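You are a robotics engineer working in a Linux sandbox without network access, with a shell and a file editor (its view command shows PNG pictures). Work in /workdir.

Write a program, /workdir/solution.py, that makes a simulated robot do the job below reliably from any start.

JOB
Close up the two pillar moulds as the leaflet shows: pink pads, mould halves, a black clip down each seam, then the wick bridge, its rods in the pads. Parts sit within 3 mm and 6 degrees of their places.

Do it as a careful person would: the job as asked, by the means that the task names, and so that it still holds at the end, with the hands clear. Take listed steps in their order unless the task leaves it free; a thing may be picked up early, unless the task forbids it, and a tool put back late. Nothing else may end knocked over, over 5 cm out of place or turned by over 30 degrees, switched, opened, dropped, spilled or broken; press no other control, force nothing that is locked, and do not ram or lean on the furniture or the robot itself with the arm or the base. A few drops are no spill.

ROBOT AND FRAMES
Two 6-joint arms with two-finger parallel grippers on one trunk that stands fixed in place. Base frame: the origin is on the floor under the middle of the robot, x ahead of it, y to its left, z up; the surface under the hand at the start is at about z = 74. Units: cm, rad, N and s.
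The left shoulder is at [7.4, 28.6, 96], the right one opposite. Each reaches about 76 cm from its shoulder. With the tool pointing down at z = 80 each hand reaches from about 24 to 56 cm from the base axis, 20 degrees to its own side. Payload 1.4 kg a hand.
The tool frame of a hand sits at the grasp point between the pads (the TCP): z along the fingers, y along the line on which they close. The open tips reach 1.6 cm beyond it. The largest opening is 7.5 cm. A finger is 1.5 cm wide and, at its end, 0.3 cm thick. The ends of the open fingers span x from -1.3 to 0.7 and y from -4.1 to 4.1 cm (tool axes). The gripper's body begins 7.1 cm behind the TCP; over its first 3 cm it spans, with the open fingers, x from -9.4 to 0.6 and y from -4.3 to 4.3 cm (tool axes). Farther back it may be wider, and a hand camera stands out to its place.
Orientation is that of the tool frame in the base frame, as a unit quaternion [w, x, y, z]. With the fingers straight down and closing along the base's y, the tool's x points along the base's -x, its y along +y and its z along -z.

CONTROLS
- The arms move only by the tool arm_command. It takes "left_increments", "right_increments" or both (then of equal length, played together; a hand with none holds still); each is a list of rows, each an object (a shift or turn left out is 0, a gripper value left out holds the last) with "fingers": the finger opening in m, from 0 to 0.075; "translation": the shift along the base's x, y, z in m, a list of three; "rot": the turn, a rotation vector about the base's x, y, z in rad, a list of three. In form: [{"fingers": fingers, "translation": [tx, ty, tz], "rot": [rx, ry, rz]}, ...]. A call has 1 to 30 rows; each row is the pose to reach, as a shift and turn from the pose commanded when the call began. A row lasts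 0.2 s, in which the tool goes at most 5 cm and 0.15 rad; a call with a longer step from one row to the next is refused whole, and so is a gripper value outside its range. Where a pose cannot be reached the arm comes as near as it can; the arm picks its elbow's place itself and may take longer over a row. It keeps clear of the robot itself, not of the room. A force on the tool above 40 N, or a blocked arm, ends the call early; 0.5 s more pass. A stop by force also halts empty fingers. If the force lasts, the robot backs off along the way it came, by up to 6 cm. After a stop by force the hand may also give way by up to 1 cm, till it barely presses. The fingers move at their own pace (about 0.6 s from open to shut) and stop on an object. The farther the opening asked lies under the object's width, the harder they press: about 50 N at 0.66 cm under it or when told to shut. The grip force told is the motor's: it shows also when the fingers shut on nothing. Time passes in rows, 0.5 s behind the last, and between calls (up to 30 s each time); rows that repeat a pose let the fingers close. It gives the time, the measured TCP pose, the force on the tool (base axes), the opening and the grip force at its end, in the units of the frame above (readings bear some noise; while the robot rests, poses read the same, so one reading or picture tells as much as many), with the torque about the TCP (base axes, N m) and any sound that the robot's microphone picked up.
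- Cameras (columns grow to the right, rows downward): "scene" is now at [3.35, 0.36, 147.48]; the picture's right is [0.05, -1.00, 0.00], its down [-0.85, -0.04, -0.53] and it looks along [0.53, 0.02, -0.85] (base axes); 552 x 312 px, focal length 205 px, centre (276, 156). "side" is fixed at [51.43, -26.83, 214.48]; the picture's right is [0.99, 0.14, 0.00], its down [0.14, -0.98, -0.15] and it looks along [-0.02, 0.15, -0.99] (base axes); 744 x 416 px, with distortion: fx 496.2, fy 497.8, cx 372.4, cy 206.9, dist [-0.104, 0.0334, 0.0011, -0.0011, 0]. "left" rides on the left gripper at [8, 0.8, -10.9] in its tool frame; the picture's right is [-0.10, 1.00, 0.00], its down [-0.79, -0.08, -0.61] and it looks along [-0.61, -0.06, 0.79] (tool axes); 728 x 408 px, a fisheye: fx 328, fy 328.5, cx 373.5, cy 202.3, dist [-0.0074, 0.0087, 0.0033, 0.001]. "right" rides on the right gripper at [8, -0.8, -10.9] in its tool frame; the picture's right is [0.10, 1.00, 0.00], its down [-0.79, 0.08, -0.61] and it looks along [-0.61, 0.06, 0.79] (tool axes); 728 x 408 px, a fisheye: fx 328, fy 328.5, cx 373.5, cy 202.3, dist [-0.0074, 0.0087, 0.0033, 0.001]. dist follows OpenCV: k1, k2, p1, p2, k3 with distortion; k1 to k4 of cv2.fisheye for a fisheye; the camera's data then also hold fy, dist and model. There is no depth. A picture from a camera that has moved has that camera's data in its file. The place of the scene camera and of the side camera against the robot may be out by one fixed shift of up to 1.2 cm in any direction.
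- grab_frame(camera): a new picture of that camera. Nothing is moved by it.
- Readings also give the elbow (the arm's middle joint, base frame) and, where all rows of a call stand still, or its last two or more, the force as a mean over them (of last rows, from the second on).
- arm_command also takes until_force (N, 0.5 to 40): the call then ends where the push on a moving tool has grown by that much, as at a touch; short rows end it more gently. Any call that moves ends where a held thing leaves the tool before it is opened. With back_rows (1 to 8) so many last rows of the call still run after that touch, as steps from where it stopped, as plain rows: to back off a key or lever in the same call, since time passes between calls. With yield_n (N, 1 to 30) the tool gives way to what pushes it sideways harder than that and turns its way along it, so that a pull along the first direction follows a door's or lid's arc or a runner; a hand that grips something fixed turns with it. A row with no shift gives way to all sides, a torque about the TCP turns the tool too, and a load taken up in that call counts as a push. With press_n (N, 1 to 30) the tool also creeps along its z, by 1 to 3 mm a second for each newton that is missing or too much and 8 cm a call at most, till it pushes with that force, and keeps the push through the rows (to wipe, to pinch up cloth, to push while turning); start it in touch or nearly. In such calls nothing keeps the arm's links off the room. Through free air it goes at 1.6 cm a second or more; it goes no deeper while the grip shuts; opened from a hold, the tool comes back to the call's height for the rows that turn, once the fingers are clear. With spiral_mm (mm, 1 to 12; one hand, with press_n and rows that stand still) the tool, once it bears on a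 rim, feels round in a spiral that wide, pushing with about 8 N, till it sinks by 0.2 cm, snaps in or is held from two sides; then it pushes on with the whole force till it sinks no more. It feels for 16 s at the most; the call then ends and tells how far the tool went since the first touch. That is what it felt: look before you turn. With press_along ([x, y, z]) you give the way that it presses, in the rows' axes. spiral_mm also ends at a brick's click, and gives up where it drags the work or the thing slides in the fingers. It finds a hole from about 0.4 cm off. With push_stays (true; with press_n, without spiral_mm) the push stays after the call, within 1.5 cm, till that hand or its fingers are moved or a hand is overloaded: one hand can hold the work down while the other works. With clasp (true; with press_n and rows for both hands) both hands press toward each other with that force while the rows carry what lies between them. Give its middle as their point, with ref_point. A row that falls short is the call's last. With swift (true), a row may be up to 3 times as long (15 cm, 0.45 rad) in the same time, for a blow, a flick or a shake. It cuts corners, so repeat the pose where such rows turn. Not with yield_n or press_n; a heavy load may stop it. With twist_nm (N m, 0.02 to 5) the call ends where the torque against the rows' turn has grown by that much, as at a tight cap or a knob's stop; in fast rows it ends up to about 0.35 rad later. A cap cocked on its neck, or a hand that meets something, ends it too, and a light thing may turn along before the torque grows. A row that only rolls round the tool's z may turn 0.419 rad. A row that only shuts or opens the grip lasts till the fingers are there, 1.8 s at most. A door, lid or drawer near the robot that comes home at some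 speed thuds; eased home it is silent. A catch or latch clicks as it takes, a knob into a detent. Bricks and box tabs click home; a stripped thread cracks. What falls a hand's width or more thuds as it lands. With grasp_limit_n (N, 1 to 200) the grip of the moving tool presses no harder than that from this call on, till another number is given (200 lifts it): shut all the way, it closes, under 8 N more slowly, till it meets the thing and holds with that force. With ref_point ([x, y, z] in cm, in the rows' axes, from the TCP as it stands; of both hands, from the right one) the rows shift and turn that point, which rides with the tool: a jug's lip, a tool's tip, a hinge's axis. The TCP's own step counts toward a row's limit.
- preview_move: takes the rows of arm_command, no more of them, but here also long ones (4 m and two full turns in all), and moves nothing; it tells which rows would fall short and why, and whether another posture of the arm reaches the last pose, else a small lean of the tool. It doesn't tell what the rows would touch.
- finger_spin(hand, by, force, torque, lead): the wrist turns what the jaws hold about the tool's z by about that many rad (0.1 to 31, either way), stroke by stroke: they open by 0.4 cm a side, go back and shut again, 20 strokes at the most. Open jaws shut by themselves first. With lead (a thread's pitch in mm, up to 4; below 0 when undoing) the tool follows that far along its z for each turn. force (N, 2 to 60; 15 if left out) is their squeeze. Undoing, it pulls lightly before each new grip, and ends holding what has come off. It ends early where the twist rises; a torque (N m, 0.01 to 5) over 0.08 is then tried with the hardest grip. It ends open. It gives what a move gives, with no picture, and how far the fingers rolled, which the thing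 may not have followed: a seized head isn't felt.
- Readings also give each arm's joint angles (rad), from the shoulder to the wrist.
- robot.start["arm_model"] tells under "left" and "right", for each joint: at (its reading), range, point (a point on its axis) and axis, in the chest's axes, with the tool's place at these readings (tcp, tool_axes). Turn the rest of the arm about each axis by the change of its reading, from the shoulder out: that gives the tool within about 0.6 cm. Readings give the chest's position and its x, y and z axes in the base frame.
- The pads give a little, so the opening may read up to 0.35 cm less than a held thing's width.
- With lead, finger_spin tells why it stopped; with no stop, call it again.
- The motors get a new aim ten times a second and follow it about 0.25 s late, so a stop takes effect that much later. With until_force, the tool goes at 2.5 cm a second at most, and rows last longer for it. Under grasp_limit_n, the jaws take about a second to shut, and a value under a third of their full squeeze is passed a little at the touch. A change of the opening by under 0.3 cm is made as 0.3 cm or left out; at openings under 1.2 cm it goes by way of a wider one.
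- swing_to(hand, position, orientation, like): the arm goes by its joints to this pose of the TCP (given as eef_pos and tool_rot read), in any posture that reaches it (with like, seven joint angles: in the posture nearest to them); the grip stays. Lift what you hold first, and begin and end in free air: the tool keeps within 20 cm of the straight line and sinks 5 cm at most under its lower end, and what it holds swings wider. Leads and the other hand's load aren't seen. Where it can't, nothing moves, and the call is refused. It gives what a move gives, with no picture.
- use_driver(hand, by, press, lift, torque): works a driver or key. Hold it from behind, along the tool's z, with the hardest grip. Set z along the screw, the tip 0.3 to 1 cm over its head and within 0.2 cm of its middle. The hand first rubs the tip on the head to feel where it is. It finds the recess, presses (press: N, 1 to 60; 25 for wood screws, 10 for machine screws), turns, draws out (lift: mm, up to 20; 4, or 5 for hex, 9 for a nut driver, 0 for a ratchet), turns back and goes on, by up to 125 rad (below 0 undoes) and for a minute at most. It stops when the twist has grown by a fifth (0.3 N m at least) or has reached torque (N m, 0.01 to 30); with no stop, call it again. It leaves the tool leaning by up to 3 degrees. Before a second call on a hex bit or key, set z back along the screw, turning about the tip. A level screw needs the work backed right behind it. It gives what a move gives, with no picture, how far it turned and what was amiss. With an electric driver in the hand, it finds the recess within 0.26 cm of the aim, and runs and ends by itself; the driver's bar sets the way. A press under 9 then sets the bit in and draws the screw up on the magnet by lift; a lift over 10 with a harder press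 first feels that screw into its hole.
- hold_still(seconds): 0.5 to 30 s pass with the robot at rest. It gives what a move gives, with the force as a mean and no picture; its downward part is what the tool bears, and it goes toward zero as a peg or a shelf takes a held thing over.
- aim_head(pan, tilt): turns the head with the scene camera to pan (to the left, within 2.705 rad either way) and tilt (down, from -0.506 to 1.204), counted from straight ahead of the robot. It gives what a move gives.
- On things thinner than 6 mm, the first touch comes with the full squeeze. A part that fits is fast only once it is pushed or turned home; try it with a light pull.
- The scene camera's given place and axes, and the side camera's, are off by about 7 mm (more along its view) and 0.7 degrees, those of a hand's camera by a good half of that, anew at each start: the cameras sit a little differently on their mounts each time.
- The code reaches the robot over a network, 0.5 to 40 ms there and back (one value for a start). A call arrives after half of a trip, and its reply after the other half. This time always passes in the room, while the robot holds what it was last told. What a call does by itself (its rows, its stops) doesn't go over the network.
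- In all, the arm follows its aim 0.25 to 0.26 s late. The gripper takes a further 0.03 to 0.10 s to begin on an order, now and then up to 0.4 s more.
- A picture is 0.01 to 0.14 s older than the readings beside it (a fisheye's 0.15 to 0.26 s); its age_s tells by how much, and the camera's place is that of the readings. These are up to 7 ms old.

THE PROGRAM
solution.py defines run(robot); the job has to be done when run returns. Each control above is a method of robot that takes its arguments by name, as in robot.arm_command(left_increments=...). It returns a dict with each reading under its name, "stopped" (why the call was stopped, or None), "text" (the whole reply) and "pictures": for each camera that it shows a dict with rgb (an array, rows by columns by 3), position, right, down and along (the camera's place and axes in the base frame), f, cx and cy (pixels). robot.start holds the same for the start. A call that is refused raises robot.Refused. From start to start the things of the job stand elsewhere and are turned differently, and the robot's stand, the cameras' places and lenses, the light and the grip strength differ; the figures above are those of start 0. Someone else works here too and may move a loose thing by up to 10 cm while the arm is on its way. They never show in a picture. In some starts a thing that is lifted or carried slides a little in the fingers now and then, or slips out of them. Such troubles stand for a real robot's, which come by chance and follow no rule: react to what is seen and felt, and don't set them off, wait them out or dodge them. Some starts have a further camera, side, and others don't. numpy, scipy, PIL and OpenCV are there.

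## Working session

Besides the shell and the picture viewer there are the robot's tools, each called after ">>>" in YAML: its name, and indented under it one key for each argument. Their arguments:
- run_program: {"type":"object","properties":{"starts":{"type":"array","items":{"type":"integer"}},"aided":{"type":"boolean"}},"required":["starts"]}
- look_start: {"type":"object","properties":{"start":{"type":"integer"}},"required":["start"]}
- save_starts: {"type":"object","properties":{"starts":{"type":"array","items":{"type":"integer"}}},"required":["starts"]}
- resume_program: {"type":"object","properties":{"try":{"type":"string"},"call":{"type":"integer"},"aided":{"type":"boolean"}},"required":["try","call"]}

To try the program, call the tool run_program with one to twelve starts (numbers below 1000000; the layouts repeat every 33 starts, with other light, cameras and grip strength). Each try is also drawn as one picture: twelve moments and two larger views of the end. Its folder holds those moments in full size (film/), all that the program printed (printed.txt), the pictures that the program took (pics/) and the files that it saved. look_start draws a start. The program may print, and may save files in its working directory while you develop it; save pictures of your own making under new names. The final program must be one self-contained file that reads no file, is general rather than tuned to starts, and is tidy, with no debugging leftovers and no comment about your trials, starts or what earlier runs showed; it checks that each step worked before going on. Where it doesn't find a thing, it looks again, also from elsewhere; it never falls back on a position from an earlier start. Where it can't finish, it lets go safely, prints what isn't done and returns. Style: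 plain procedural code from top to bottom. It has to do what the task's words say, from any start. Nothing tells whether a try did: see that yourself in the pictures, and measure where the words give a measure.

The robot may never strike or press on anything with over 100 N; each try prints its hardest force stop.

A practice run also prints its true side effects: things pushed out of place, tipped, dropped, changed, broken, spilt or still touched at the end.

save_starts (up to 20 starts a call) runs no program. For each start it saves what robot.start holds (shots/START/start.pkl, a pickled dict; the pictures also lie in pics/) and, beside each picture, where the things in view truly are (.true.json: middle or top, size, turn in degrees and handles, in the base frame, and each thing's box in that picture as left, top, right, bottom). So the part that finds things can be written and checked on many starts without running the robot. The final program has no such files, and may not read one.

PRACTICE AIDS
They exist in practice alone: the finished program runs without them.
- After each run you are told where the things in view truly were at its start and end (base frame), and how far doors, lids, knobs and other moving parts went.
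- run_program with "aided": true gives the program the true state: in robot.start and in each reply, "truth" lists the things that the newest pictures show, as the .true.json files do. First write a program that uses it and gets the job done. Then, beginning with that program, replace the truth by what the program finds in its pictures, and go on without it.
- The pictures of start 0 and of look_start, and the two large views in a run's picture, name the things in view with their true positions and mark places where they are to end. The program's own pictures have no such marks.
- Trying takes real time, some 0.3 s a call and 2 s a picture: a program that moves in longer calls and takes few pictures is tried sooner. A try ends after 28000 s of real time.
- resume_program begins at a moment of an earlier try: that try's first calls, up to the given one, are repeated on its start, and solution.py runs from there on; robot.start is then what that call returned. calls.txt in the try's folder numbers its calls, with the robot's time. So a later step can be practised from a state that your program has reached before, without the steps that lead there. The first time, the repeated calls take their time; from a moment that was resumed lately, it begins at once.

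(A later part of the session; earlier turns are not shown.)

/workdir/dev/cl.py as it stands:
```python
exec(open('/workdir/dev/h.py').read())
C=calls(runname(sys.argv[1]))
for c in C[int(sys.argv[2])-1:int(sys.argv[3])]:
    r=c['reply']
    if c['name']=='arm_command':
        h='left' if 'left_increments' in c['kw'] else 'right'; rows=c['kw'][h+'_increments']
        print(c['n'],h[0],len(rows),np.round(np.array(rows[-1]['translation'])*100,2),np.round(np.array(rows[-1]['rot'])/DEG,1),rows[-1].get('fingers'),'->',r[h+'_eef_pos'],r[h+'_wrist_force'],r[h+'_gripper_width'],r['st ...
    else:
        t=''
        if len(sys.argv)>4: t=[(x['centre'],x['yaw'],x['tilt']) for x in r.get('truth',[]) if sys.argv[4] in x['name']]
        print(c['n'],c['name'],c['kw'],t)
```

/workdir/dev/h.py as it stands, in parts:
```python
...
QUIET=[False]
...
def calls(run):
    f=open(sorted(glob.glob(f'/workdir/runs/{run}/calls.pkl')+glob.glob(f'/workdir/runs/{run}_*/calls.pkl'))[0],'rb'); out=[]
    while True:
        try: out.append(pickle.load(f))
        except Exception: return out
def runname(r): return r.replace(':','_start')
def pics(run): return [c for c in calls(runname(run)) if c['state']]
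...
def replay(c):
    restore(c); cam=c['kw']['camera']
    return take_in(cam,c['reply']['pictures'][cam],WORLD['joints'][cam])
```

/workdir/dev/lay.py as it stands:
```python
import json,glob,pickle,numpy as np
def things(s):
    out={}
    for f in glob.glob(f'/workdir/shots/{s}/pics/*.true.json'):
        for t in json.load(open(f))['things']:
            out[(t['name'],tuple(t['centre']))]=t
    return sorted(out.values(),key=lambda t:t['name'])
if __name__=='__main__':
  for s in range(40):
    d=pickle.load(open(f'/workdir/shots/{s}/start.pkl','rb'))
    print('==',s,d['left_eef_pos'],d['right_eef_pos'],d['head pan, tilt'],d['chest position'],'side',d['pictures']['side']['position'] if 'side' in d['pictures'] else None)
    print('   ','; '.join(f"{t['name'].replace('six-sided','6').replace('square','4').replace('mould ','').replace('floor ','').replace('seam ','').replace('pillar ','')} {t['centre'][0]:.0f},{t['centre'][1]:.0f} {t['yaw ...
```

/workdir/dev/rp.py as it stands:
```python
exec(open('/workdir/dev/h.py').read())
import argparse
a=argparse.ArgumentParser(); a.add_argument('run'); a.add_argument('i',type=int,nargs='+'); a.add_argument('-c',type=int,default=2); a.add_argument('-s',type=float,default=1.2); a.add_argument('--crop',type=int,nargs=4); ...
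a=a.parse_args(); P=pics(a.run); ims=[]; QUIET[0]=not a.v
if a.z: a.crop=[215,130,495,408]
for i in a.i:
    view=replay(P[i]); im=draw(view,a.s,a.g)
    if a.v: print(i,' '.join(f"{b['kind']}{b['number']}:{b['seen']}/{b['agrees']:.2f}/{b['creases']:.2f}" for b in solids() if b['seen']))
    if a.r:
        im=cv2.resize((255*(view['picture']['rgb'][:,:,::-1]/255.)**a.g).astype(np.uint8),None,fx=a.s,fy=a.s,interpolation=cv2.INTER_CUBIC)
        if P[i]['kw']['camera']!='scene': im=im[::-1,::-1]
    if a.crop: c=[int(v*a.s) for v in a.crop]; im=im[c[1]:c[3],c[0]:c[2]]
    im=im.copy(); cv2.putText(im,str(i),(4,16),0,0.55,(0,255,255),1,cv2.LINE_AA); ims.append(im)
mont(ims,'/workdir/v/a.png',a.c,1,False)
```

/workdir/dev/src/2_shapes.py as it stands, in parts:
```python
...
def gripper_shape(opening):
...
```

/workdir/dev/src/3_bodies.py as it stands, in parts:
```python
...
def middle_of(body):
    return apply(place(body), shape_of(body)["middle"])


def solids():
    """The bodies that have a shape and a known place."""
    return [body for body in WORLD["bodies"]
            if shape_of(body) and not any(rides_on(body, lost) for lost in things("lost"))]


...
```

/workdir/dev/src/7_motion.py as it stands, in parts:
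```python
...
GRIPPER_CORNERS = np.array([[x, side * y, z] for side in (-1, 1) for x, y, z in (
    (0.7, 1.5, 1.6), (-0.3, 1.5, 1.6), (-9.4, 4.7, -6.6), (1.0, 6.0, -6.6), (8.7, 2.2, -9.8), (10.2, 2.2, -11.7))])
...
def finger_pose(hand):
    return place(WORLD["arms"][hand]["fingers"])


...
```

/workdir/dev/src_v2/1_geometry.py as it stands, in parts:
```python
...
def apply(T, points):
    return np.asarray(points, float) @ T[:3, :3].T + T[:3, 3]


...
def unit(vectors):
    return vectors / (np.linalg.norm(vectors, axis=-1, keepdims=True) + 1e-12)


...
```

View /workdir/v/a.png

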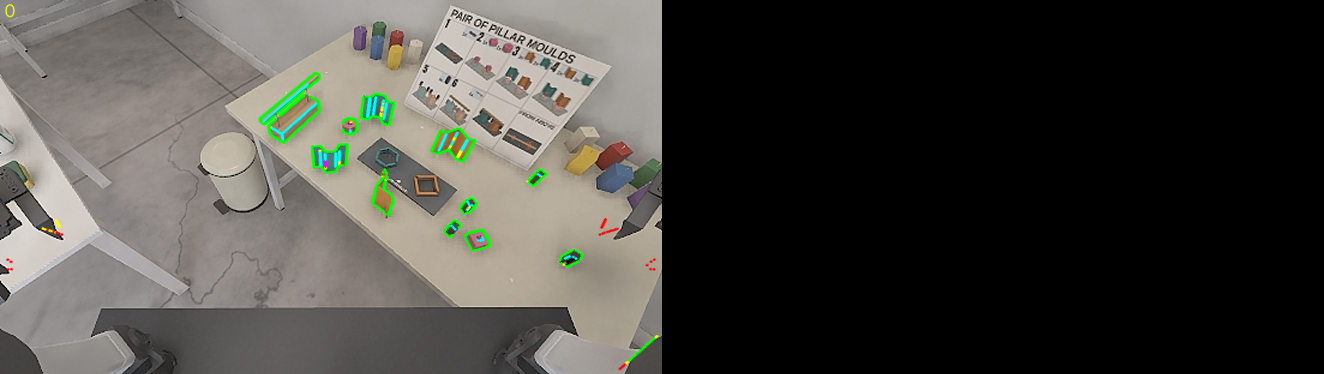

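```bash
cd /workdir; export OMP_NUM_THREADS=1; python dev/cl.py 011:1 5 26 | grep -v grab; python dev/cl.py 011:4 56 70 "six-sided mould" | cut -c1-220;  python dev/rp.py 011:4 24 25 26 27 29 30 31 32 -c 2 -s 1.0
```

```text
5 r 22 [ 48.88  40.72 -15.22] [-14.7 -37.7  47.1] 0.063 -> [71.33, -5.79, 87.15] [10.4, 4.6, -0.5] 6.29 None
6 r 3 [ 0.    0.   -3.84] [0. 0. 0.] 0.063 -> [70.55, -6.03, 81.68] [-7.2, -3.1, -0.9] 6.29 None
8 r 9 [ 1.25  0.08 -2.56] [ 3.9 -0.6 -0.8] None -> [72.1, -5.71, 79.56] [-3.9, -1.9, 0.2] 6.29 None
10 r 9 [ 0.02 -0.3   0.07] [-0.  -0.8  0.2] None -> [72.26, -5.85, 80.33] [9.5, 3.8, -0.8] 6.29 None
12 r 9 [-0.28 -0.21 -1.13] [-0.7  2.3  0.1] None -> [71.88, -6.17, 78.53] [2.8, 0.8, 0.3] 6.29 None
14 r 9 [ 0.27  0.13 -1.48] [ 1.1 -2.4 -0.1] None -> [72.27, -5.91, 77.86] [-0.9, 0.7, 0.7] 6.29 None
16 r 9 [-0.35 -0.18 -1.42] [-1.3  2.5  0.3] None -> [71.78, -6.11, 75.89] [-0.5, 0.4, -0.1] 6.29 None
18 r 10 [0.29 0.05 1.1 ] [ 1.1 -2.2 -0.2] None -> [72.22, -6.05, 77.58] [0.1, 0.0, 0.9] 6.29 None
20 r 9 [-0.3  -0.12 -1.14] [-1.1  2.2  0. ] None -> [71.88, -6.17, 76.13] [0.0, -0.1, 0.8] 6.29 None
22 r 10 [0.2  0.15 0.87] [ 0.8 -2.1  0.1] None -> [71.9, -6.04, 76.72] [-1.3, -1.1, 1.0] 6.29 None
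24 r 3 [0. 0. 0.] [0. 0. 0.] 0.0 -> [71.98, -6.06, 76.77] [-1.7, -1.7, 0.5] 0.0 None
25 r 3 [-0.07  0.16  0.2 ] [ 0.2 -0.4 -0.2] None -> [71.89, -5.8, 76.78] [-6.4, -3.2, 2.2] 0.0 None
26 r 3 [0. 0. 0.] [0. 0. 0.] 0.054000000000000006 -> [71.95, -6.01, 76.8] [2.2, 1.4, -0.3] 5.37 None
56 l 7 [-0.  -0.   3.5] [0. 0. 0.] None -> [59.32, 17.06, 78.01] [-1.8, 0.8, -9.9] 4.12 None
57 grab_frame {'camera': 'left'} [([62.2, 32.4, 78.5], -122.0, 0), ([37.3, 33.4, 78.5], -62.0, 0)]
58 l 10 [ 1.01 13.73  7.43] [-0.2 -0.4 -7.3] 0.023 -> [60.47, 30.76, 88.09] [4.2, -0.3, 0.1] 3.81 None
59 grab_frame {'camera': 'left'} [([62.2, 32.4, 78.5], -122.0, 0), ([37.3, 33.4, 78.5], -62.0, 0)]
60 l 9 [ 0.52 -0.04 -2.47] [-0.1 -1.  -0.2] None -> [61.09, 30.71, 86.41] [0.3, 0.3, -0.1] 3.81 None
61 grab_frame {'camera': 'left'} [([62.2, 32.4, 78.5], -122.0, 0), ([37.3, 33.4, 78.5], -62.0, 0)]
62 l 10 [-0.08 -0.13 -3.46] [0.4 1.1 0.6] None -> [61.5, 30.48, 85.79] [-1.7, 0.6, 7.9] 3.81 None
63 grab_frame {'camera': 'left'} [([62.6, 32.3, 78.5], -122.0, 1), ([37.3, 33.4, 78.5], -62.0, 0)]
64 l 9 [-0.42  0.02 -2.84] [ 0.7  1.7 -0.1] None -> [62.76, 30.42, 85.71] [-2.5, 0.7, 13.6] 3.81 None
65 grab_frame {'camera': 'left'} [([64.0, 32.2, 78.5], -122.0, 1), ([37.3, 33.4, 78.5], -62.0, 0)]
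66 l 9 [-0.04  0.01 -2.97] [-0.1  5.5  0.5] None -> [63.15, 30.5, 85.35] [-4.3, -0.2, 18.7] 3.81 None
67 grab_frame {'camera': 'left'} [([64.1, 32.3, 78.5], -122.0, 0), ([37.3, 33.4, 78.5], -62.0, 0)]
68 l 9 [-0.35 -0.02 -2.78] [-0.2  1.7  0.3] None -> [63.49, 29.5, 77.77] [-0.8, -1.5, 7.6] 3.84 None
69 grab_frame {'camera': 'left'} [([66.8, 29.1, 75.8], -115.0, 90), ([37.3, 33.4, 78.5], -62.0, 0)]
70 l 20 [-38.22  16.12  27.15] [ 0.6 -2.2 47.8] None -> [22.18, 46.66, 101.3] [1.4, 0.3, 0.9] 3.84 None
```

View /workdir/v/a.png

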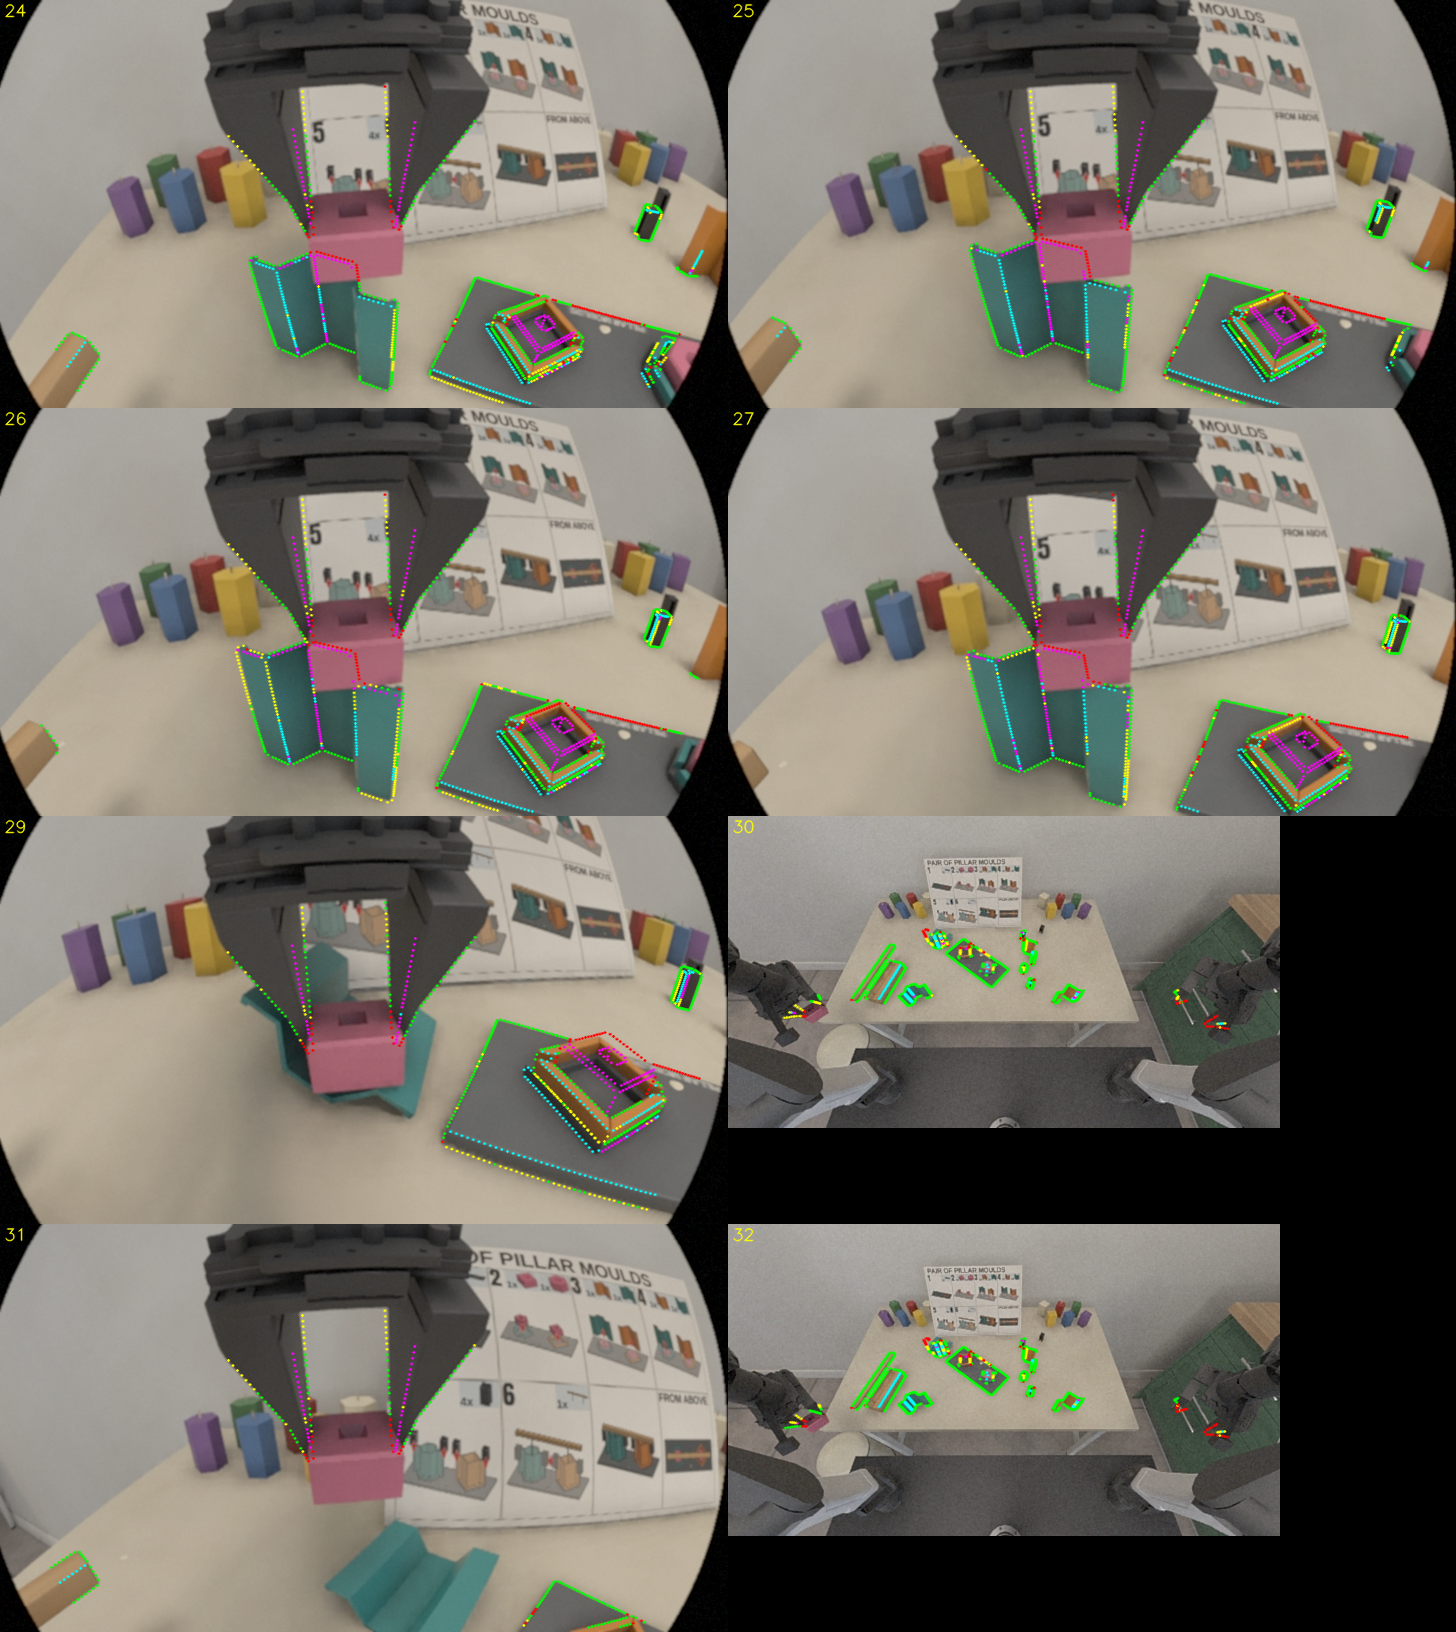

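```bash
cd /workdir; export OMP_NUM_THREADS=1; python dev/cl.py 011:4 49 58 "square floor" | cut -c1-220; python - <<'E'
exec(open('/workdir/dev/h.py').read())
C=calls(runname('011:4'))
for c in C[52:57]:
    print(c['n'],c['reply'].get('clock'),c['reply']['text'][:150].replace('\n',' | '))
E
python dev/rp.py 011:4 21 22 23 -c 3 -s 2.0 -z -r
```

```text
49 grab_frame {'camera': 'left'} [([59.9, 16.9, 77.2], -41.0, 0)]
50 l 9 [-0.19  0.08 -0.01] [0.1 0.5 0.3] None -> [59.58, 16.76, 78.92] [-1.0, 0.1, 0.4] 3.81 None
51 grab_frame {'camera': 'left'} [([59.6, 16.9, 77.3], -41.0, 1)]
52 l 7 [ 0.06  0.07 -1.44] [ 0.1 -0.1 -0.2] None -> [59.67, 16.85, 77.8] [-2.9, 0.8, 2.6] 3.81 None
53 grab_frame {'camera': 'left'} [([59.7, 17.0, 76.3], -40.0, 0)]
54 l 3 [-0.06  0.05  0.47] [-0.2  0.1  0. ] None -> [59.68, 16.99, 77.79] [-8.0, 0.6, 0.5] 3.81 None
55 l 3 [0. 0. 0.] [0. 0. 0.] 0.05 -> [59.68, 16.98, 77.83] [1.3, -1.1, 0.3] 4.12 None
56 l 7 [-0.  -0.   3.5] [0. 0. 0.] None -> [59.32, 17.06, 78.01] [-1.8, 0.8, -9.9] 4.12 None
57 grab_frame {'camera': 'left'} [([59.3, 17.2, 76.2], -39.0, 0)]
58 l 10 [ 1.01 13.73  7.43] [-0.2 -0.4 -7.3] 0.023 -> [60.47, 30.76, 88.09] [4.2, -0.3, 0.1] 3.81 None
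53 None taken
54 83.8 clock: 83.8 | left_eef_pos: [59.68, 16.99, 77.79] | left_tool_rot: [0.201, -0.038, 0.979, 0.009] | left_wrist_force: [-8.0, 0.6, 0.5] | left_torque: [-0.04, -
55 90.2 clock: 90.2 | left_eef_pos: [59.68, 16.98, 77.83] | left_tool_rot: [0.202, -0.038, 0.979, 0.009] | left_wrist_force: [1.3, -1.1, 0.3] | left_mean force: [1.46
56 92.1 clock: 92.1 | left_eef_pos: [59.32, 17.06, 78.01] | left_tool_rot: [0.19, -0.047, 0.98, 0.012] | left_wrist_force: [-1.8, 0.8, -9.9] | left_torque: [-0.15, -0
57 None taken
```

View /workdir/v/a.png

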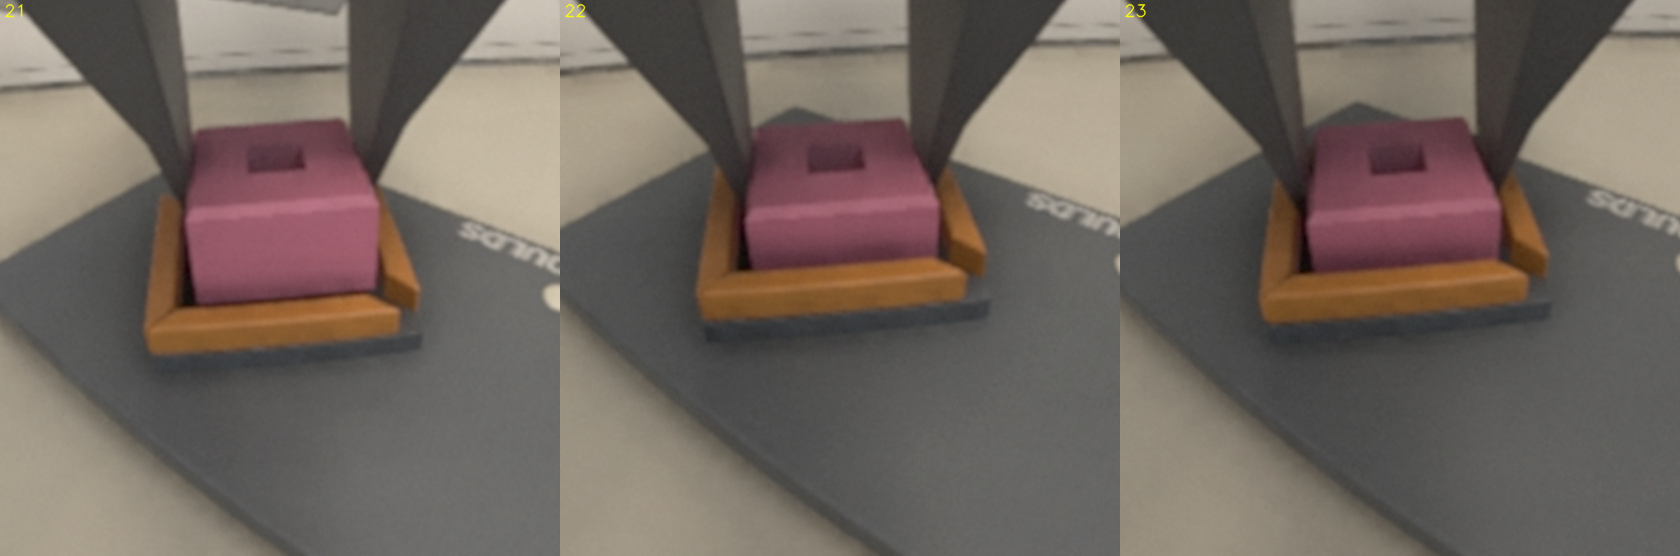

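```bash
cd /workdir; export OMP_NUM_THREADS=1; python dev/cl.py 011:12 12 26 "six-sided floor" | cut -c1-180;python dev/cl.py 011:12 49 62 "six-sided floor" | cut -c1-180; python dev/rp.py 011:12 6 9 20 22 24 18 -c 2 -s 1.0; ls runs/011_start12/film | head -30
```

```text
12 grab_frame {'camera': 'left'} [([42.7, 32.0, 75.2], 159.0, 0)]
13 l 3 [0. 0. 0.] [0. 0. 0.] 0.0 -> [42.63, 32.23, 76.96] [-0.5, 0.4, 1.2] 4.22 None
14 l 8 [0. 0. 4.] [0. 0. 0.] None -> [42.38, 32.18, 80.21] [0.2, 1.1, -1.3] 4.22 None
15 grab_frame {'camera': 'left'} [([42.5, 32.0, 78.5], 159.0, 1)]
16 l 16 [-10.55 -27.41   1.09] [-0.3 -0.   7.9] None -> [41.41, 22.18, 90.3] [-1.7, -0.2, -0.3] 0.0 stopped in row 7 (left hand): the held thing left the tool; the commanded pose i
17 l 12 [-19.34  24.36  11.04] [ 11.5 -10.7   9.8] None -> [22.39, 46.61, 101.5] [1.4, 0.3, 1.0] 0.0 None
18 aim_head {'pan': 0.0, 'tilt': 1.0} [([39.0, 33.1, 76.2], 115.0, 90)]
19 grab_frame {'camera': 'scene'} [([39.0, 33.1, 76.2], 115.0, 90)]
20 l 13 [ 14.78 -16.97 -20.59] [ 43.9  -8.9 -33.7] 0.063 -> [37.06, 29.49, 80.9] [-0.4, 0.0, 1.8] 6.34 None
21 grab_frame {'camera': 'left'} [([39.0, 33.1, 76.2], 115.0, 90)]
22 l 9 [ 0.24  1.09 -1.8 ] [-0.3 -0.3  1.3] None -> [37.31, 30.6, 79.1] [-0.4, 0.5, 0.5] 6.34 None
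23 grab_frame {'camera': 'left'} [([39.0, 33.1, 76.2], 115.0, 90)]
24 l 10 [ 0.76  1.62 -1.82] [-0.1 -0.5  0. ] None -> [38.25, 32.1, 77.52] [-1.5, -1.1, 4.2] 6.34 None
25 grab_frame {'camera': 'left'} [([39.0, 33.1, 76.2], 115.0, 90)]
26 l 9 [-0.19  0.29 -0.16] [0.2 0.8 0.3] None -> [38.29, 32.14, 77.53] [-1.1, -2.3, 4.5] 6.33 None
49 grab_frame {'camera': 'left'} [([35.2, 33.8, 76.2], 179.0, 90)]
50 l 22 [-4.68  0.31 11.49] [  -2.8   78.6 -101.9] 0.063 -> [31.68, 31.28, 91.11] [3.1, -5.0, -1.5] 6.27 None
51 l 6 [ 0.29 -0.26 -8.64] [  4.2   6.1 -10.6] 0.063 -> [32.12, 30.79, 82.63] [1.1, 0.2, 1.0] 6.27 None
52 grab_frame {'camera': 'left'} [([35.2, 33.8, 76.2], 179.0, 90)]
53 l 10 [ 0.83 -0.2  -3.37] [-3.1  0.4 -1.8] None -> [32.76, 30.74, 79.18] [-0.2, 0.7, 0.4] 6.27 None
54 grab_frame {'camera': 'left'} [([35.2, 33.8, 76.2], 179.0, 90)]
55 l 9 [ 0.25 -0.19  0.13] [-0.1 -0.8  0.2] None -> [33.11, 30.51, 79.41] [0.0, 0.1, 0.1] 6.27 None
56 grab_frame {'camera': 'left'} [([35.2, 33.8, 76.2], 179.0, 90)]
57 l 10 [ 1.12  1.09 -2.14] [ 0.  -0.2  0.3] None -> [34.35, 31.28, 77.94] [-2.5, -2.0, 14.8] 6.21 None
58 grab_frame {'camera': 'left'} [([35.2, 33.8, 76.2], 179.0, 90)]
59 l 9 [-0.12  0.54 -0.73] [-0.1 -0.8  1.4] None -> [34.37, 31.38, 77.81] [-5.9, -4.9, 27.0] 6.19 None
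60 grab_frame {'camera': 'left'} [([35.2, 33.8, 76.2], 179.0, 90)]
61 l 9 [-0.16  0.52 -0.62] [ 0.2 -1.3  1.5] None -> [34.39, 31.24, 78.01] [0.8, -0.6, 2.8] 6.27 stopped in row 9 (left hand): the force on the tool passed its limit at 43 N (the re
62 l 10 [-2.65 -1.68  3.46] [-0.4 -1.7  1.9] 0.063 -> [31.52, 29.92, 81.13] [0.2, -0.3, 1.4] 6.27 None
00_0s.png
01_11s.png
02_32s.png
03_46s.png
04_63s.png
05_81s.png
06_108s.png
07_131s.png
08_159s.png
09_190s.png
10_228s.png
11_251s.png
```

View /workdir/v/a.png

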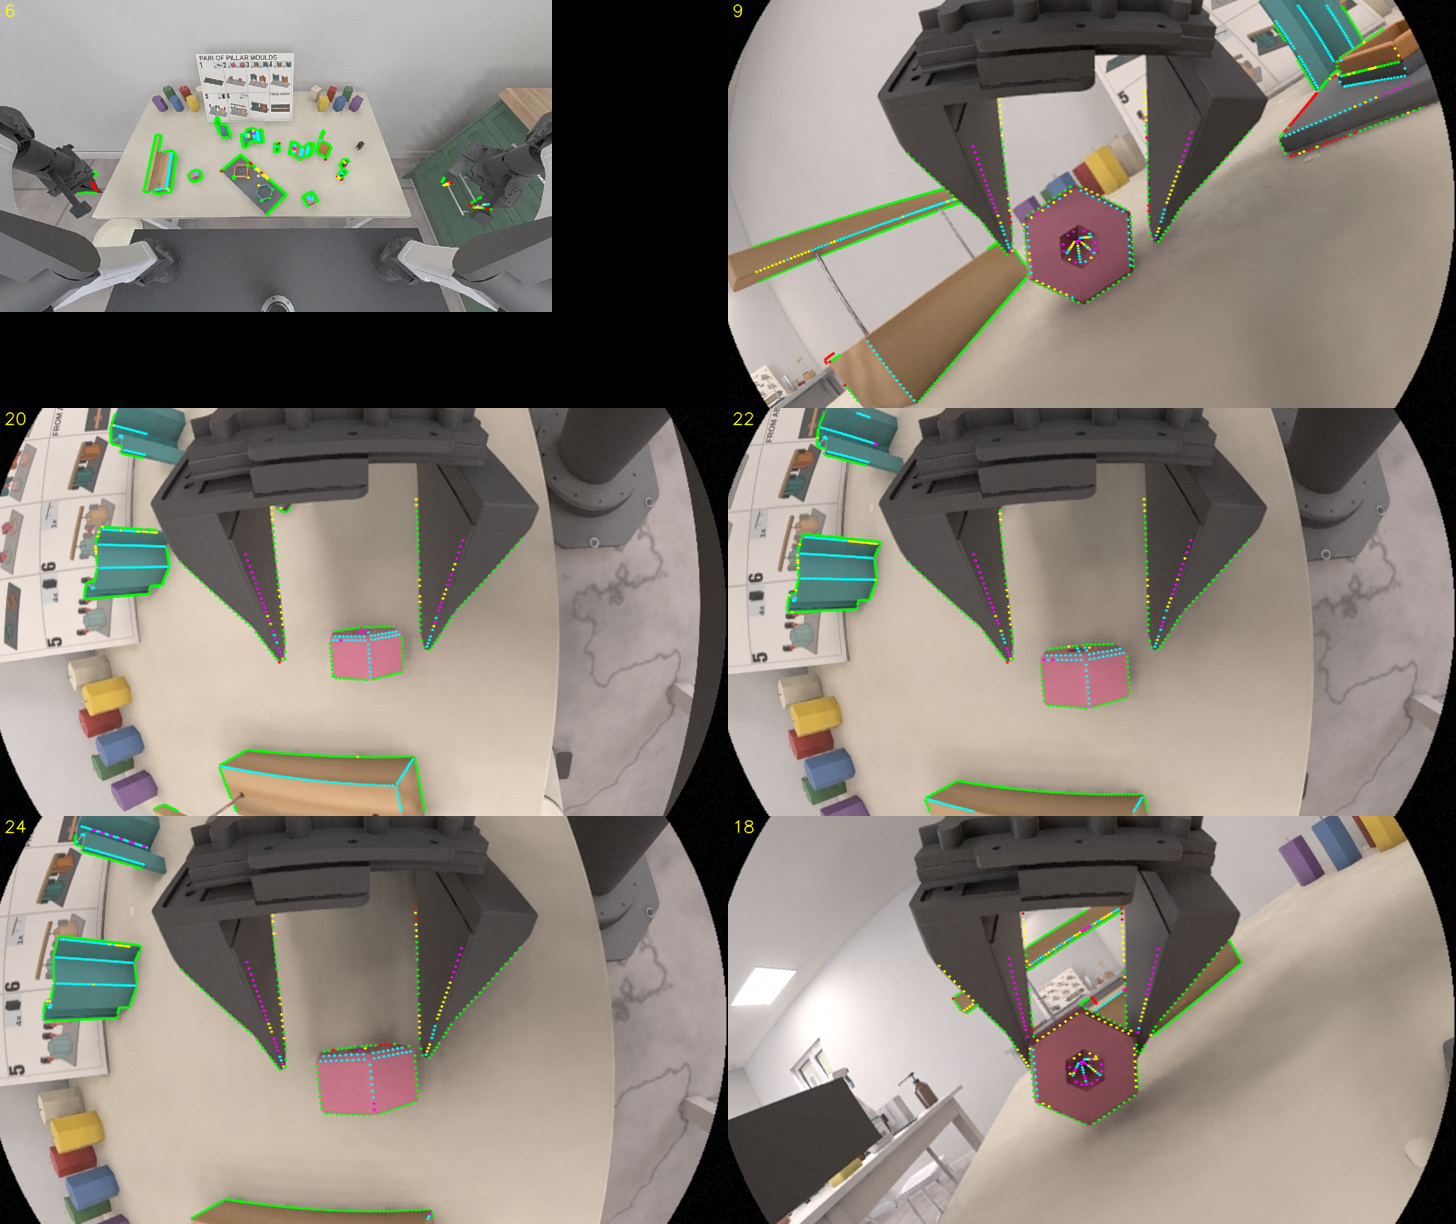

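```bash
cd /workdir; export OMP_NUM_THREADS=1; python - <<'E'
exec(open('/workdir/dev/h.py').read())
QUIET[0]=True
P=pics('011:12')
for i in (10,24):
    replay(P[i]); T=finger_pose('left'); print(T.round(2))
    print(np.c_[GRIPPER_CORNERS,apply(T,GRIPPER_CORNERS)])
    sh=gripper_shape(6.3); c=sh['corners']; h=apply(T,c); o=np.argsort(h[:,2])[:6]; print(np.c_[c[o],h[o]])
    print([ (b['kind'],middle_of(b)) for b in solids() if b['kind']=='pad6'])
E
```

```text
[[-0.74 -0.37  0.56 39.15]
 [ 0.08  0.79  0.61 32.23]
 [-0.67  0.5  -0.55 77.02]
 [ 0.    0.    0.    1.  ]]
[[  0.7   -1.5    1.6   40.09  32.08  74.92]
 [ -0.3   -1.5    1.6   40.83  32.    75.59]
 [ -9.4   -4.7   -6.6   44.11  23.77  84.63]
 [  1.    -6.    -6.6   36.89  23.54  77.04]
 [  8.7   -2.2   -9.8   27.99  25.17  75.55]
 [ 10.2   -2.2  -11.7   25.81  24.12  75.6 ]
 [  0.7    1.5    1.6   38.99  34.44  76.41]
 [ -0.3    1.5    1.6   39.73  34.37  77.08]
 [ -9.4    4.7   -6.6   40.66  31.17  89.29]
 [  1.     6.    -6.6   32.49  32.99  82.99]
 [  8.7    2.2   -9.8   26.38  28.63  77.73]
 [ 10.2    2.2  -11.7   24.2   27.58  77.79]]
[[ 0.69 -3.31  1.6  40.76 30.65 74.03]
 [ 0.69 -3.15  1.6  40.7  30.78 74.11]
 [-0.25 -3.31  1.6  41.45 30.58 74.66]
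 [-0.25 -3.15  1.6  41.39 30.71 74.74]
 [ 0.72 -3.61  0.   39.94 29.44 74.75]
 [ 0.72 -3.15  0.   39.77 29.8  74.98]]
[('pad6', array([39.34, 33.14, 76.15]))]
[[-0.27  0.88  0.4  34.57]
 [ 0.8  -0.03  0.6  31.86]
 [ 0.54  0.48 -0.69 77.89]
 [ 0.    0.    0.    1.  ]]
[[  0.7   -1.5    1.6   33.71  33.42  76.43]
 [ -0.3   -1.5    1.6   33.98  32.62  75.9 ]
 [ -9.4   -4.7   -6.6   30.32  20.52  75.16]
 [  1.    -6.    -6.6   26.41  28.88  80.13]
 [  8.7   -2.2   -9.8   26.4   33.02  88.3 ]
 [ 10.2   -2.2  -11.7   25.24  33.08  90.43]
 [  0.7    1.5    1.6   36.34  33.33  77.87]
 [ -0.3    1.5    1.6   36.61  32.53  77.34]
 [ -9.4    4.7   -6.6   38.57  20.25  79.67]
 [  1.     6.    -6.6   36.93  28.53  85.88]
 [  8.7    2.2   -9.8   30.26  32.89  90.41]
 [ 10.2    2.2  -11.7   29.1   32.95  92.54]]
[[-9.4  -5.75 -6.6  29.4  20.55 74.66]
 [-0.25 -3.31  1.6  32.38 32.72 75.06]
 [-0.25 -3.15  1.6  32.52 32.71 75.13]
 [-1.6  -3.61  0.   31.84 30.69 75.3 ]
 [-2.6  -3.87 -1.2  31.39 29.17 75.47]
 [-1.6  -3.15  0.   32.24 30.67 75.52]]
[('pad6', array([35.08, 33.95, 76.15]))]
```

View /workdir/runs/011_start12/film/07_131s.png

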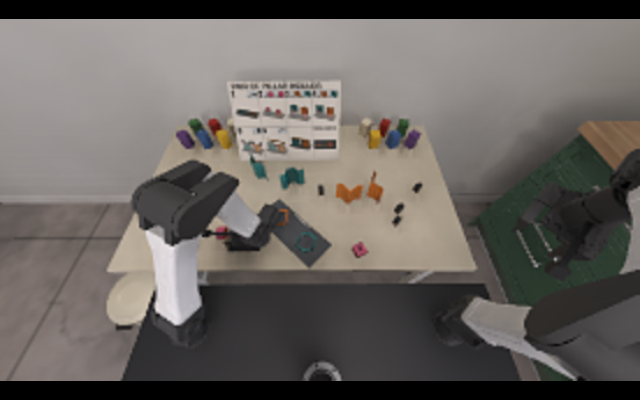

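```bash
cd /workdir; export OMP_NUM_THREADS=1; python - <<'E'
exec(open('/workdir/dev/h.py').read())
QUIET[0]=True
C=calls(runname('011:12'))
for n in (26,28,57,59,66,68,75,77):
    r=C[n-1]['reply']; F=np.array(r['left_wrist_force']); M=np.array(r['left_torque'])
    R=Rotation.from_quat(np.roll(r['left_tool_rot'],-1)).as_matrix()
    r0=np.cross(F,M)/(F@F)*100
    p=np.array(r['left_eef_pos'])+r0; p=p+unit(F)*(74-p[2])/unit(F)[2]
    print(n,F,M,'contact at table level',p,'tool',R.T@(p-r['left_eef_pos']),r['left_joint angles'])
E
```

```text
26 [-1.1 -2.3  4.5] [-0.22  0.04 -0.15] contact at table level [39.27 28.58 74.  ] tool [ 1.07 -4.98  0.44] [0.309, 0.482, 0.0, 2.546, -0.483, 2.403, 0.15]
28 [-2.3 -2.6  7.2] [-0.17  0.11 -0.17] contact at table level [38.48 30.53 74.  ] tool [ 1.89 -3.21  1.09] [0.309, 0.483, 0.0, 2.546, -0.485, 2.405, 0.154]
57 [-2.5 -2.  14.8] [-1.5   0.87 -0.27] contact at table level [29.25 21.53 74.  ] tool [-9.01 -5.51 -5.01] [0.49, 0.56, 0.0, 2.487, -0.042, 2.354, -1.063]
59 [-5.9 -4.9 27. ] [-3.33  1.78 -0.56] contact at table level [28.71 19.62 74.  ] tool [-10.49  -5.8   -6.41] [0.483, 0.564, 0.0, 2.485, -0.044, 2.347, -1.072]
66 [-3.3 -1.5 13.4] [-1.39  0.83 -0.23] contact at table level [29.07 21.3  74.  ] tool [-9.09 -5.64 -5.12] [0.489, 0.559, 0.0, 2.484, -0.033, 2.346, -1.063]
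68 [-7.3 -3.9 28.3] [-3.14  1.73 -0.62] contact at table level [29.22 20.65 74.  ] tool [-9.66 -5.4  -5.54] [0.489, 0.564, 0.0, 2.484, -0.037, 2.349, -1.066]
75 [-2.4 -3.2 15.8] [-1.9   1.05 -0.32] contact at table level [28.54 19.72 74.  ] tool [-10.3   -5.92  -6.21] [0.492, 0.559, 0.0, 2.489, -0.04, 2.351, -1.065]
77 [-6.6 -5.2 27.1] [-3.11  1.73 -0.6 ] contact at table level [29.   20.38 74.  ] tool [-9.85 -5.58 -5.77] [0.483, 0.562, 0.0, 2.484, -0.035, 2.339, -1.072]
```

```bash
cd /workdir; for s in 25 10; do echo "--- $s"; grep -v "REPLY None\|stripe" runs/011_start$s/trace.txt | awk '/JOB six-sided mould.s inner/{f=1} f' | grep -v "nearby.* 0.0 .* 0.0 " | sed 's/  */ /g' | cut -c1-160 | head -64; done
```

```text
--- 25
[208 p82 t325] JOB six-sided mould's inner clip
[211 p83 t335] plan clip loose left tilt 8 extra 0.0 cost 7.09 direct inf pick 0.0 seat 5.59 [41. 7.]
[216 p85 t349] miss [0. 0. 2.6] [-1.7 -1.1 0.6] [ 0.4 -0.3 0.4]
[218 p86 t351] miss [0. 0. 0.] [-1.7 -0.2 0.2] [0. 0. 0.1]
[220 p87 t354] miss [0. 0. 0.] [ 2.1 -1.1 4.7] [-0.3 -0.4 0.1]
[222 p88 t356] miss [0. 0. 0.] [ 0.2 1.1 -3.7] [ 0.1 0.1 -0.3]
[223 p88 t358] closed 1.82
[225 p89 t360] JOB six-sided mould's inner clip
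[225 p89 t360] plan clip held left tilt 0 extra 0.0 cost 7.19 direct inf pick 0.0 seat 5.71 [41. 7.]
[229 p91 t367] miss [0. 0. 0.7] [-1.9 -2.5 -1. ] [-0.3 -0.5 -0.7]
[234 p92 t374] JOB six-sided mould's inner clip
[234 p92 t374] plan clip loose left tilt 20 extra 0.0 cost 5.61 direct 5.61 pick 0.0 seat 5.61 None
[238 p94 t382] miss [0. 0. 2.6] [-1.4 -2.1 0.2] [ 0.7 -0.1 0.5]
[240 p95 t384] miss [0. 0. 0.] [-1.5 -0.3 -0.5] [ 0.1 0.1 -0.2]
[242 p96 t387] miss [0. 0. 0.] [-0.1 -0.5 0.9] [-0.2 0. -0. ]
[243 p96 t388] closed 1.95
[245 p97 t390] JOB six-sided mould's inner clip
[245 p97 t390] plan clip held left tilt 0 extra 0.0 cost 5.59 direct 5.59 pick 0.0 seat 5.59 None
[249 p99 t397] miss [ 0. -0. 5.] [-0.4 -5.3 1.9] [-0.3 -0.5 -0.6]
[251 p100 t400] miss [ 0. -0. 5.] [-0.4 -0.2 -3.6] [0.1 0.4 0.2]
[253 p101 t403] miss [ 0. -0. 4.4] [-1.8 0.6 -2.7] [ 0.3 0.2 -0.1]
[255 p102 t405] miss [ 0. -0. 4.4] [ 1. -0.7 3.3] [-0. -0.3 -0. ]
[257 p103 t408] miss [ 0. -0. 4.4] [ 0.3 -0.3 -1.6] [-0.1 -0.1 -0. ]
[259 p104 t410] pressed 0 [ 0.2 -0.1 29.8] [0.1 0.1 0.1] [-1.1 0.7 -0.1]
[261 p105 t412] pressed 0.0 [ 1.2 -0.5 15.2] [ 0.1 -0.4 0.2] [2.3 0. 1.8]
[265 p106 t417] seated clip [-0.9 1. -0.2 0.6 0.7 -3.2] 42 0.97
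[265 p106 t417] JOB square mould's inner clip
[265 p106 t417] plan clip loose right tilt 52 extra 0.0 cost 8.72 direct 18.27 pick 0.0 seat 5.88 [41. 7.]
[271 p108 t431] nearby clip 17 loose 44 0.46 48 0.56 [0.19 0.04]
[271 p108 t431] miss [-0. -0. 2.6] [ 1.6 -1.6 -1.8] [0. 0.3 0.2]
[273 p109 t434] miss [-0. -0. 0.] [0.6 0.1 1.3] [-0. -0.3 0. ]
[274 p109 t435] closed 1.95
[276 p110 t437] JOB square mould's inner clip
[276 p110 t437] plan clip held right tilt 0 extra 0.0 cost 7.55 direct inf pick 0.0 seat 5.89 [41. 7.]
[280 p112 t444] miss [0. 0. 0.7] [ 2.8 -1.5 2.2] [ 0. 0.3 -0.4]
[285 p113 t450] JOB square mould's inner clip
[285 p113 t450] plan clip loose left tilt 24 extra 0.0 cost 5.86 direct 5.86 pick 0.0 seat 5.86 None
[291 p115 t464] miss [-0. 0. 2.6] [-1.2 -1. 2.2] [-0.1 0.3 0.2]
[293 p116 t466] miss [-0. 0. 0.] [-0.5 1.2 0.1] [ 0.2 -0.1 -0.1]
[294 p116 t468] closed 1.85
[296 p117 t470] slid clip 0.74 0.93 24 [-3.5 -0.6 4.6 1. -4.1 -0.4]
[296 p117 t470] JOB square mould's inner clip
[296 p117 t470] plan clip held left tilt 0 extra 0.0 cost 5.45 direct 5.45 pick 0.0 seat 5.45 None
[300 p119 t476] miss [ 0. -0. 5.] [-0.4 -4.3 -1.2] [-0. -0.5 -0.3]
[302 p120 t478] miss [ 0. -0. 5.] [-1.2 -0.3 0.9] [ 0.2 0.3 -0. ]
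[304 p121 t481] miss [ 0. -0. 4.4] [ 0.1 1.2 -1. ] [ 0. -0.1 -0. ]
[306 p122 t484] miss [ 0. -0. 4.4] [-0.4 -0.1 -0.2] [0. 0. 0.2]
[308 p123 t486] pressed 0 [ 1.1 1.6 36.5] [ 0.8 -1.3 -0. ] [ 4.2 -0.5 3.6]
[310 p124 t488] pressed 0 [ 1.8 1.5 36.4] [ 0.9 -1.8 0. ] [-2.8 0.8 1.9]
[312 p125 t490] pressed 0.0 [14.7 3.6 36.1] [-0.4 -3.1 0.9] [0.8 1. 7.5]
[314 p126 t492] pressed 0.0 [19.1 3.9 36.1] [-0.1 -4.5 -0.8] [1.6 1.1 9.5]
[318 p127 t498] seated clip [ 0. -0. 0. -0. -0. 0.] 36 0.0
[318 p127 t498] SETBACK the square mould's inner clip is not in its seat
[318 p127 t498] JOB square mould's inner clip
[321 p128 t504] search unread clip 0.64 [62.5 -8.1 75. ]
[323 p129 t508] plan clip loose left tilt -28 extra 0.0 cost inf direct inf pick inf seat 5.86 None
[323 p129 t508] SETBACK no grip reaches it
[323 p129 t508] JOB square mould's inner clip
[323 p129 t508] plan clip loose left tilt -28 extra 0.0 cost inf direct inf pick inf seat 5.86 None
[323 p129 t508] SETBACK no grip reaches it
[323 p129 t508] JOB square mould's inner clip
[323 p129 t508] plan clip loose left tilt -28 extra 0.0 cost inf direct inf pick inf seat 5.86 None
[323 p129 t508] SETBACK no grip reaches it
[323 p129 t508] JOB square mould's inner clip
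--- 10
[184 p74 t284] JOB six-sided mould's inner clip
[187 p75 t293] plan unread clip loose left tilt -16 extra 0.0 cost 5.41 direct inf pick 2.18 seat 1.55 [35. 10.]
[188 p75 t297] resync 2.367052196853646 0.11249335290913058
[191 p77 t301] miss [0. 0. 2.6] [ -7.1 1.6 -52.2] [ 6.2 1.5 -1.6]
[192 p77 t304] REPLY stopped in row 10 (left hand): the arm was blocked (hand on something outside); the commanded pose is now the measured one stops so far: 1 
[192 p77 t304] SETBACK stopped in row 10 (left hand): the arm was blocked (hand on something outside); the commanded pose is now the measured one
[192 p77 t304] JOB six-sided mould's inner clip
[194 p78 t308] plan unread clip loose left tilt -16 extra 0.0 cost 5.17 direct inf pick 2.17 seat 1.3 [35. 10.]
[195 p78 t312] resync 3.5245594340436504 0.15559297122658278
[198 p80 t315] miss [0. 0. 2.6] [ -2.2 2.8 -52. ] [ 5.7 1. -0.6]
[199 p80 t318] REPLY stopped in row 7 (left hand): the arm was blocked (hand on something outside); the commanded pose is now the measured one stops so far: 2 s
[199 p80 t318] SETBACK stopped in row 7 (left hand): the arm was blocked (hand on something outside); the commanded pose is now the measured one
[199 p80 t318] JOB six-sided mould's inner clip
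[200 p80 t321] resync 1.4471820868323668 0.05674306720040594
[201 p81 t321] plan unread clip loose left tilt -16 extra 0.0 cost 5.27 direct inf pick 2.21 seat 1.43 [35. 10.]
[205 p83 t329] miss [0. 0. 2.6] [ 0.2 5.4 -53.2] [ 5.8 0.5 -0.7]
[207 p84 t333] nearby base 9 loose 224 0.17 218 0.38 [1.5 0.01]
[207 p84 t333] forget base 9
[207 p84 t333] search base 0 [50.7 8.2 74. ]
[207 p84 t333] miss [0. 0. 2.6] [-29.1 -2. -40.3] [ 1.5 6.7 -3.4]
[209 p85 t336] nearby unread clip 19 loose 24 0.09 24 0.12 [0.92 0.04]
[209 p85 t336] forget unread clip 19
[209 p85 t336] search base 0 [50.7 8.2 74. ]
[209 p85 t336] search unread clip 0.38 [52.6 9.3 74. ]
[209 p85 t336] SETBACK something has been moved
[209 p85 t336] JOB six-sided mould's inner clip
[210 p85 t339] resync 47.93998531335849 0.5080138428565532
[212 p86 t340] nearby block 10 loose 54 0.0 57 0.02 [0.08 0.02]
[212 p86 t340] forget block 10
[212 p86 t340] search base 0.35 [ 17.1 -79.3 74. ]
[212 p86 t340] search block 0 [41.4 40.7 74. ]
[212 p86 t340] search unread clip 0.6 [ 62.8 -25. 74. ]
[214 p87 t342] search base 0.2 [56. 42.5 74. ]
[214 p87 t342] search block 0 [41.4 40.7 74. ]
[216 p88 t345] search base 0.28 [54. 46.4 74. ]
[216 p88 t345] search block 0 [41.4 40.7 74. ]
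[217 p88 t349] resync 2.8322877108964346 0.11686275352261671
[219 p89 t352] search base 0.72 [50.9 8.6 74. ]
[219 p89 t352] search block 0 [41.4 40.7 74. ]
[219 p89 t352] plan clip loose right tilt 28 extra 0.0 cost 7.91 direct inf pick 0.0 seat 5.88 [38. -2.]
[221 p90 t357] search block 0 [41.4 40.7 74. ]
[223 p91 t360] search block 0 [41.4 40.7 74. ]
[223 p91 t360] miss [-0. -0. 2.6] [ 0.3 1.1 -4.4] [-0.1 0.3 -0.1]
[225 p92 t363] search block 0 [41.4 40.7 74. ]
[225 p92 t363] miss [-0. -0. 0.] [0.1 1.1 1.7] [-0. -0.1 -0.1]
[226 p92 t365] closed 1.83
[228 p93 t367] search block 0 [41.4 40.7 74. ]
[228 p93 t367] JOB six-sided mould's inner clip
[228 p93 t367] plan clip held right tilt 0 extra 0.0 cost 7.49 direct inf pick 0.0 seat 5.78 [41. -8.]
[230 p94 t373] search block 0 [41.4 40.7 74. ]
[232 p95 t376] search block 0 [41.4 40.7 74. ]
[232 p95 t376] miss [0. 0. 0.7] [ 1.8 -1.8 2.4] [ 1.1 0.4 -0.3]
[237 p96 t382] search block 0 [41.4 40.7 74. ]
[237 p96 t382] JOB six-sided mould's inner clip
[237 p96 t382] plan clip loose left tilt 24 extra 0.0 cost 5.94 direct 5.94 pick 0.0 seat 5.94 None
[241 p97 t392] search block 0 [41.4 40.7 74. ]
[243 p98 t395] search block 0 [41.4 40.7 74. ]
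[243 p98 t395] miss [-0. 0. 2.6] [ 0.1 -5.1 4.6] [-0.6 -0.4 -0.2]
[245 p99 t398] search block 0 [41.4 40.7 74. ]
[245 p99 t398] miss [-0. 0. 2.6] [-2.1 1. -3. ] [ 0.4 0. -0.3]
[247 p100 t401] search block 0 [41.4 40.7 74. ]
[247 p100 t401] miss [-0. 0. 0.] [ 0.6 0.1 -0. ] [-0.3 0.5 -0. ]
[248 p100 t403] closed 1.95
[250 p101 t405] search block 0 [41.4 40.7 74. ]
```

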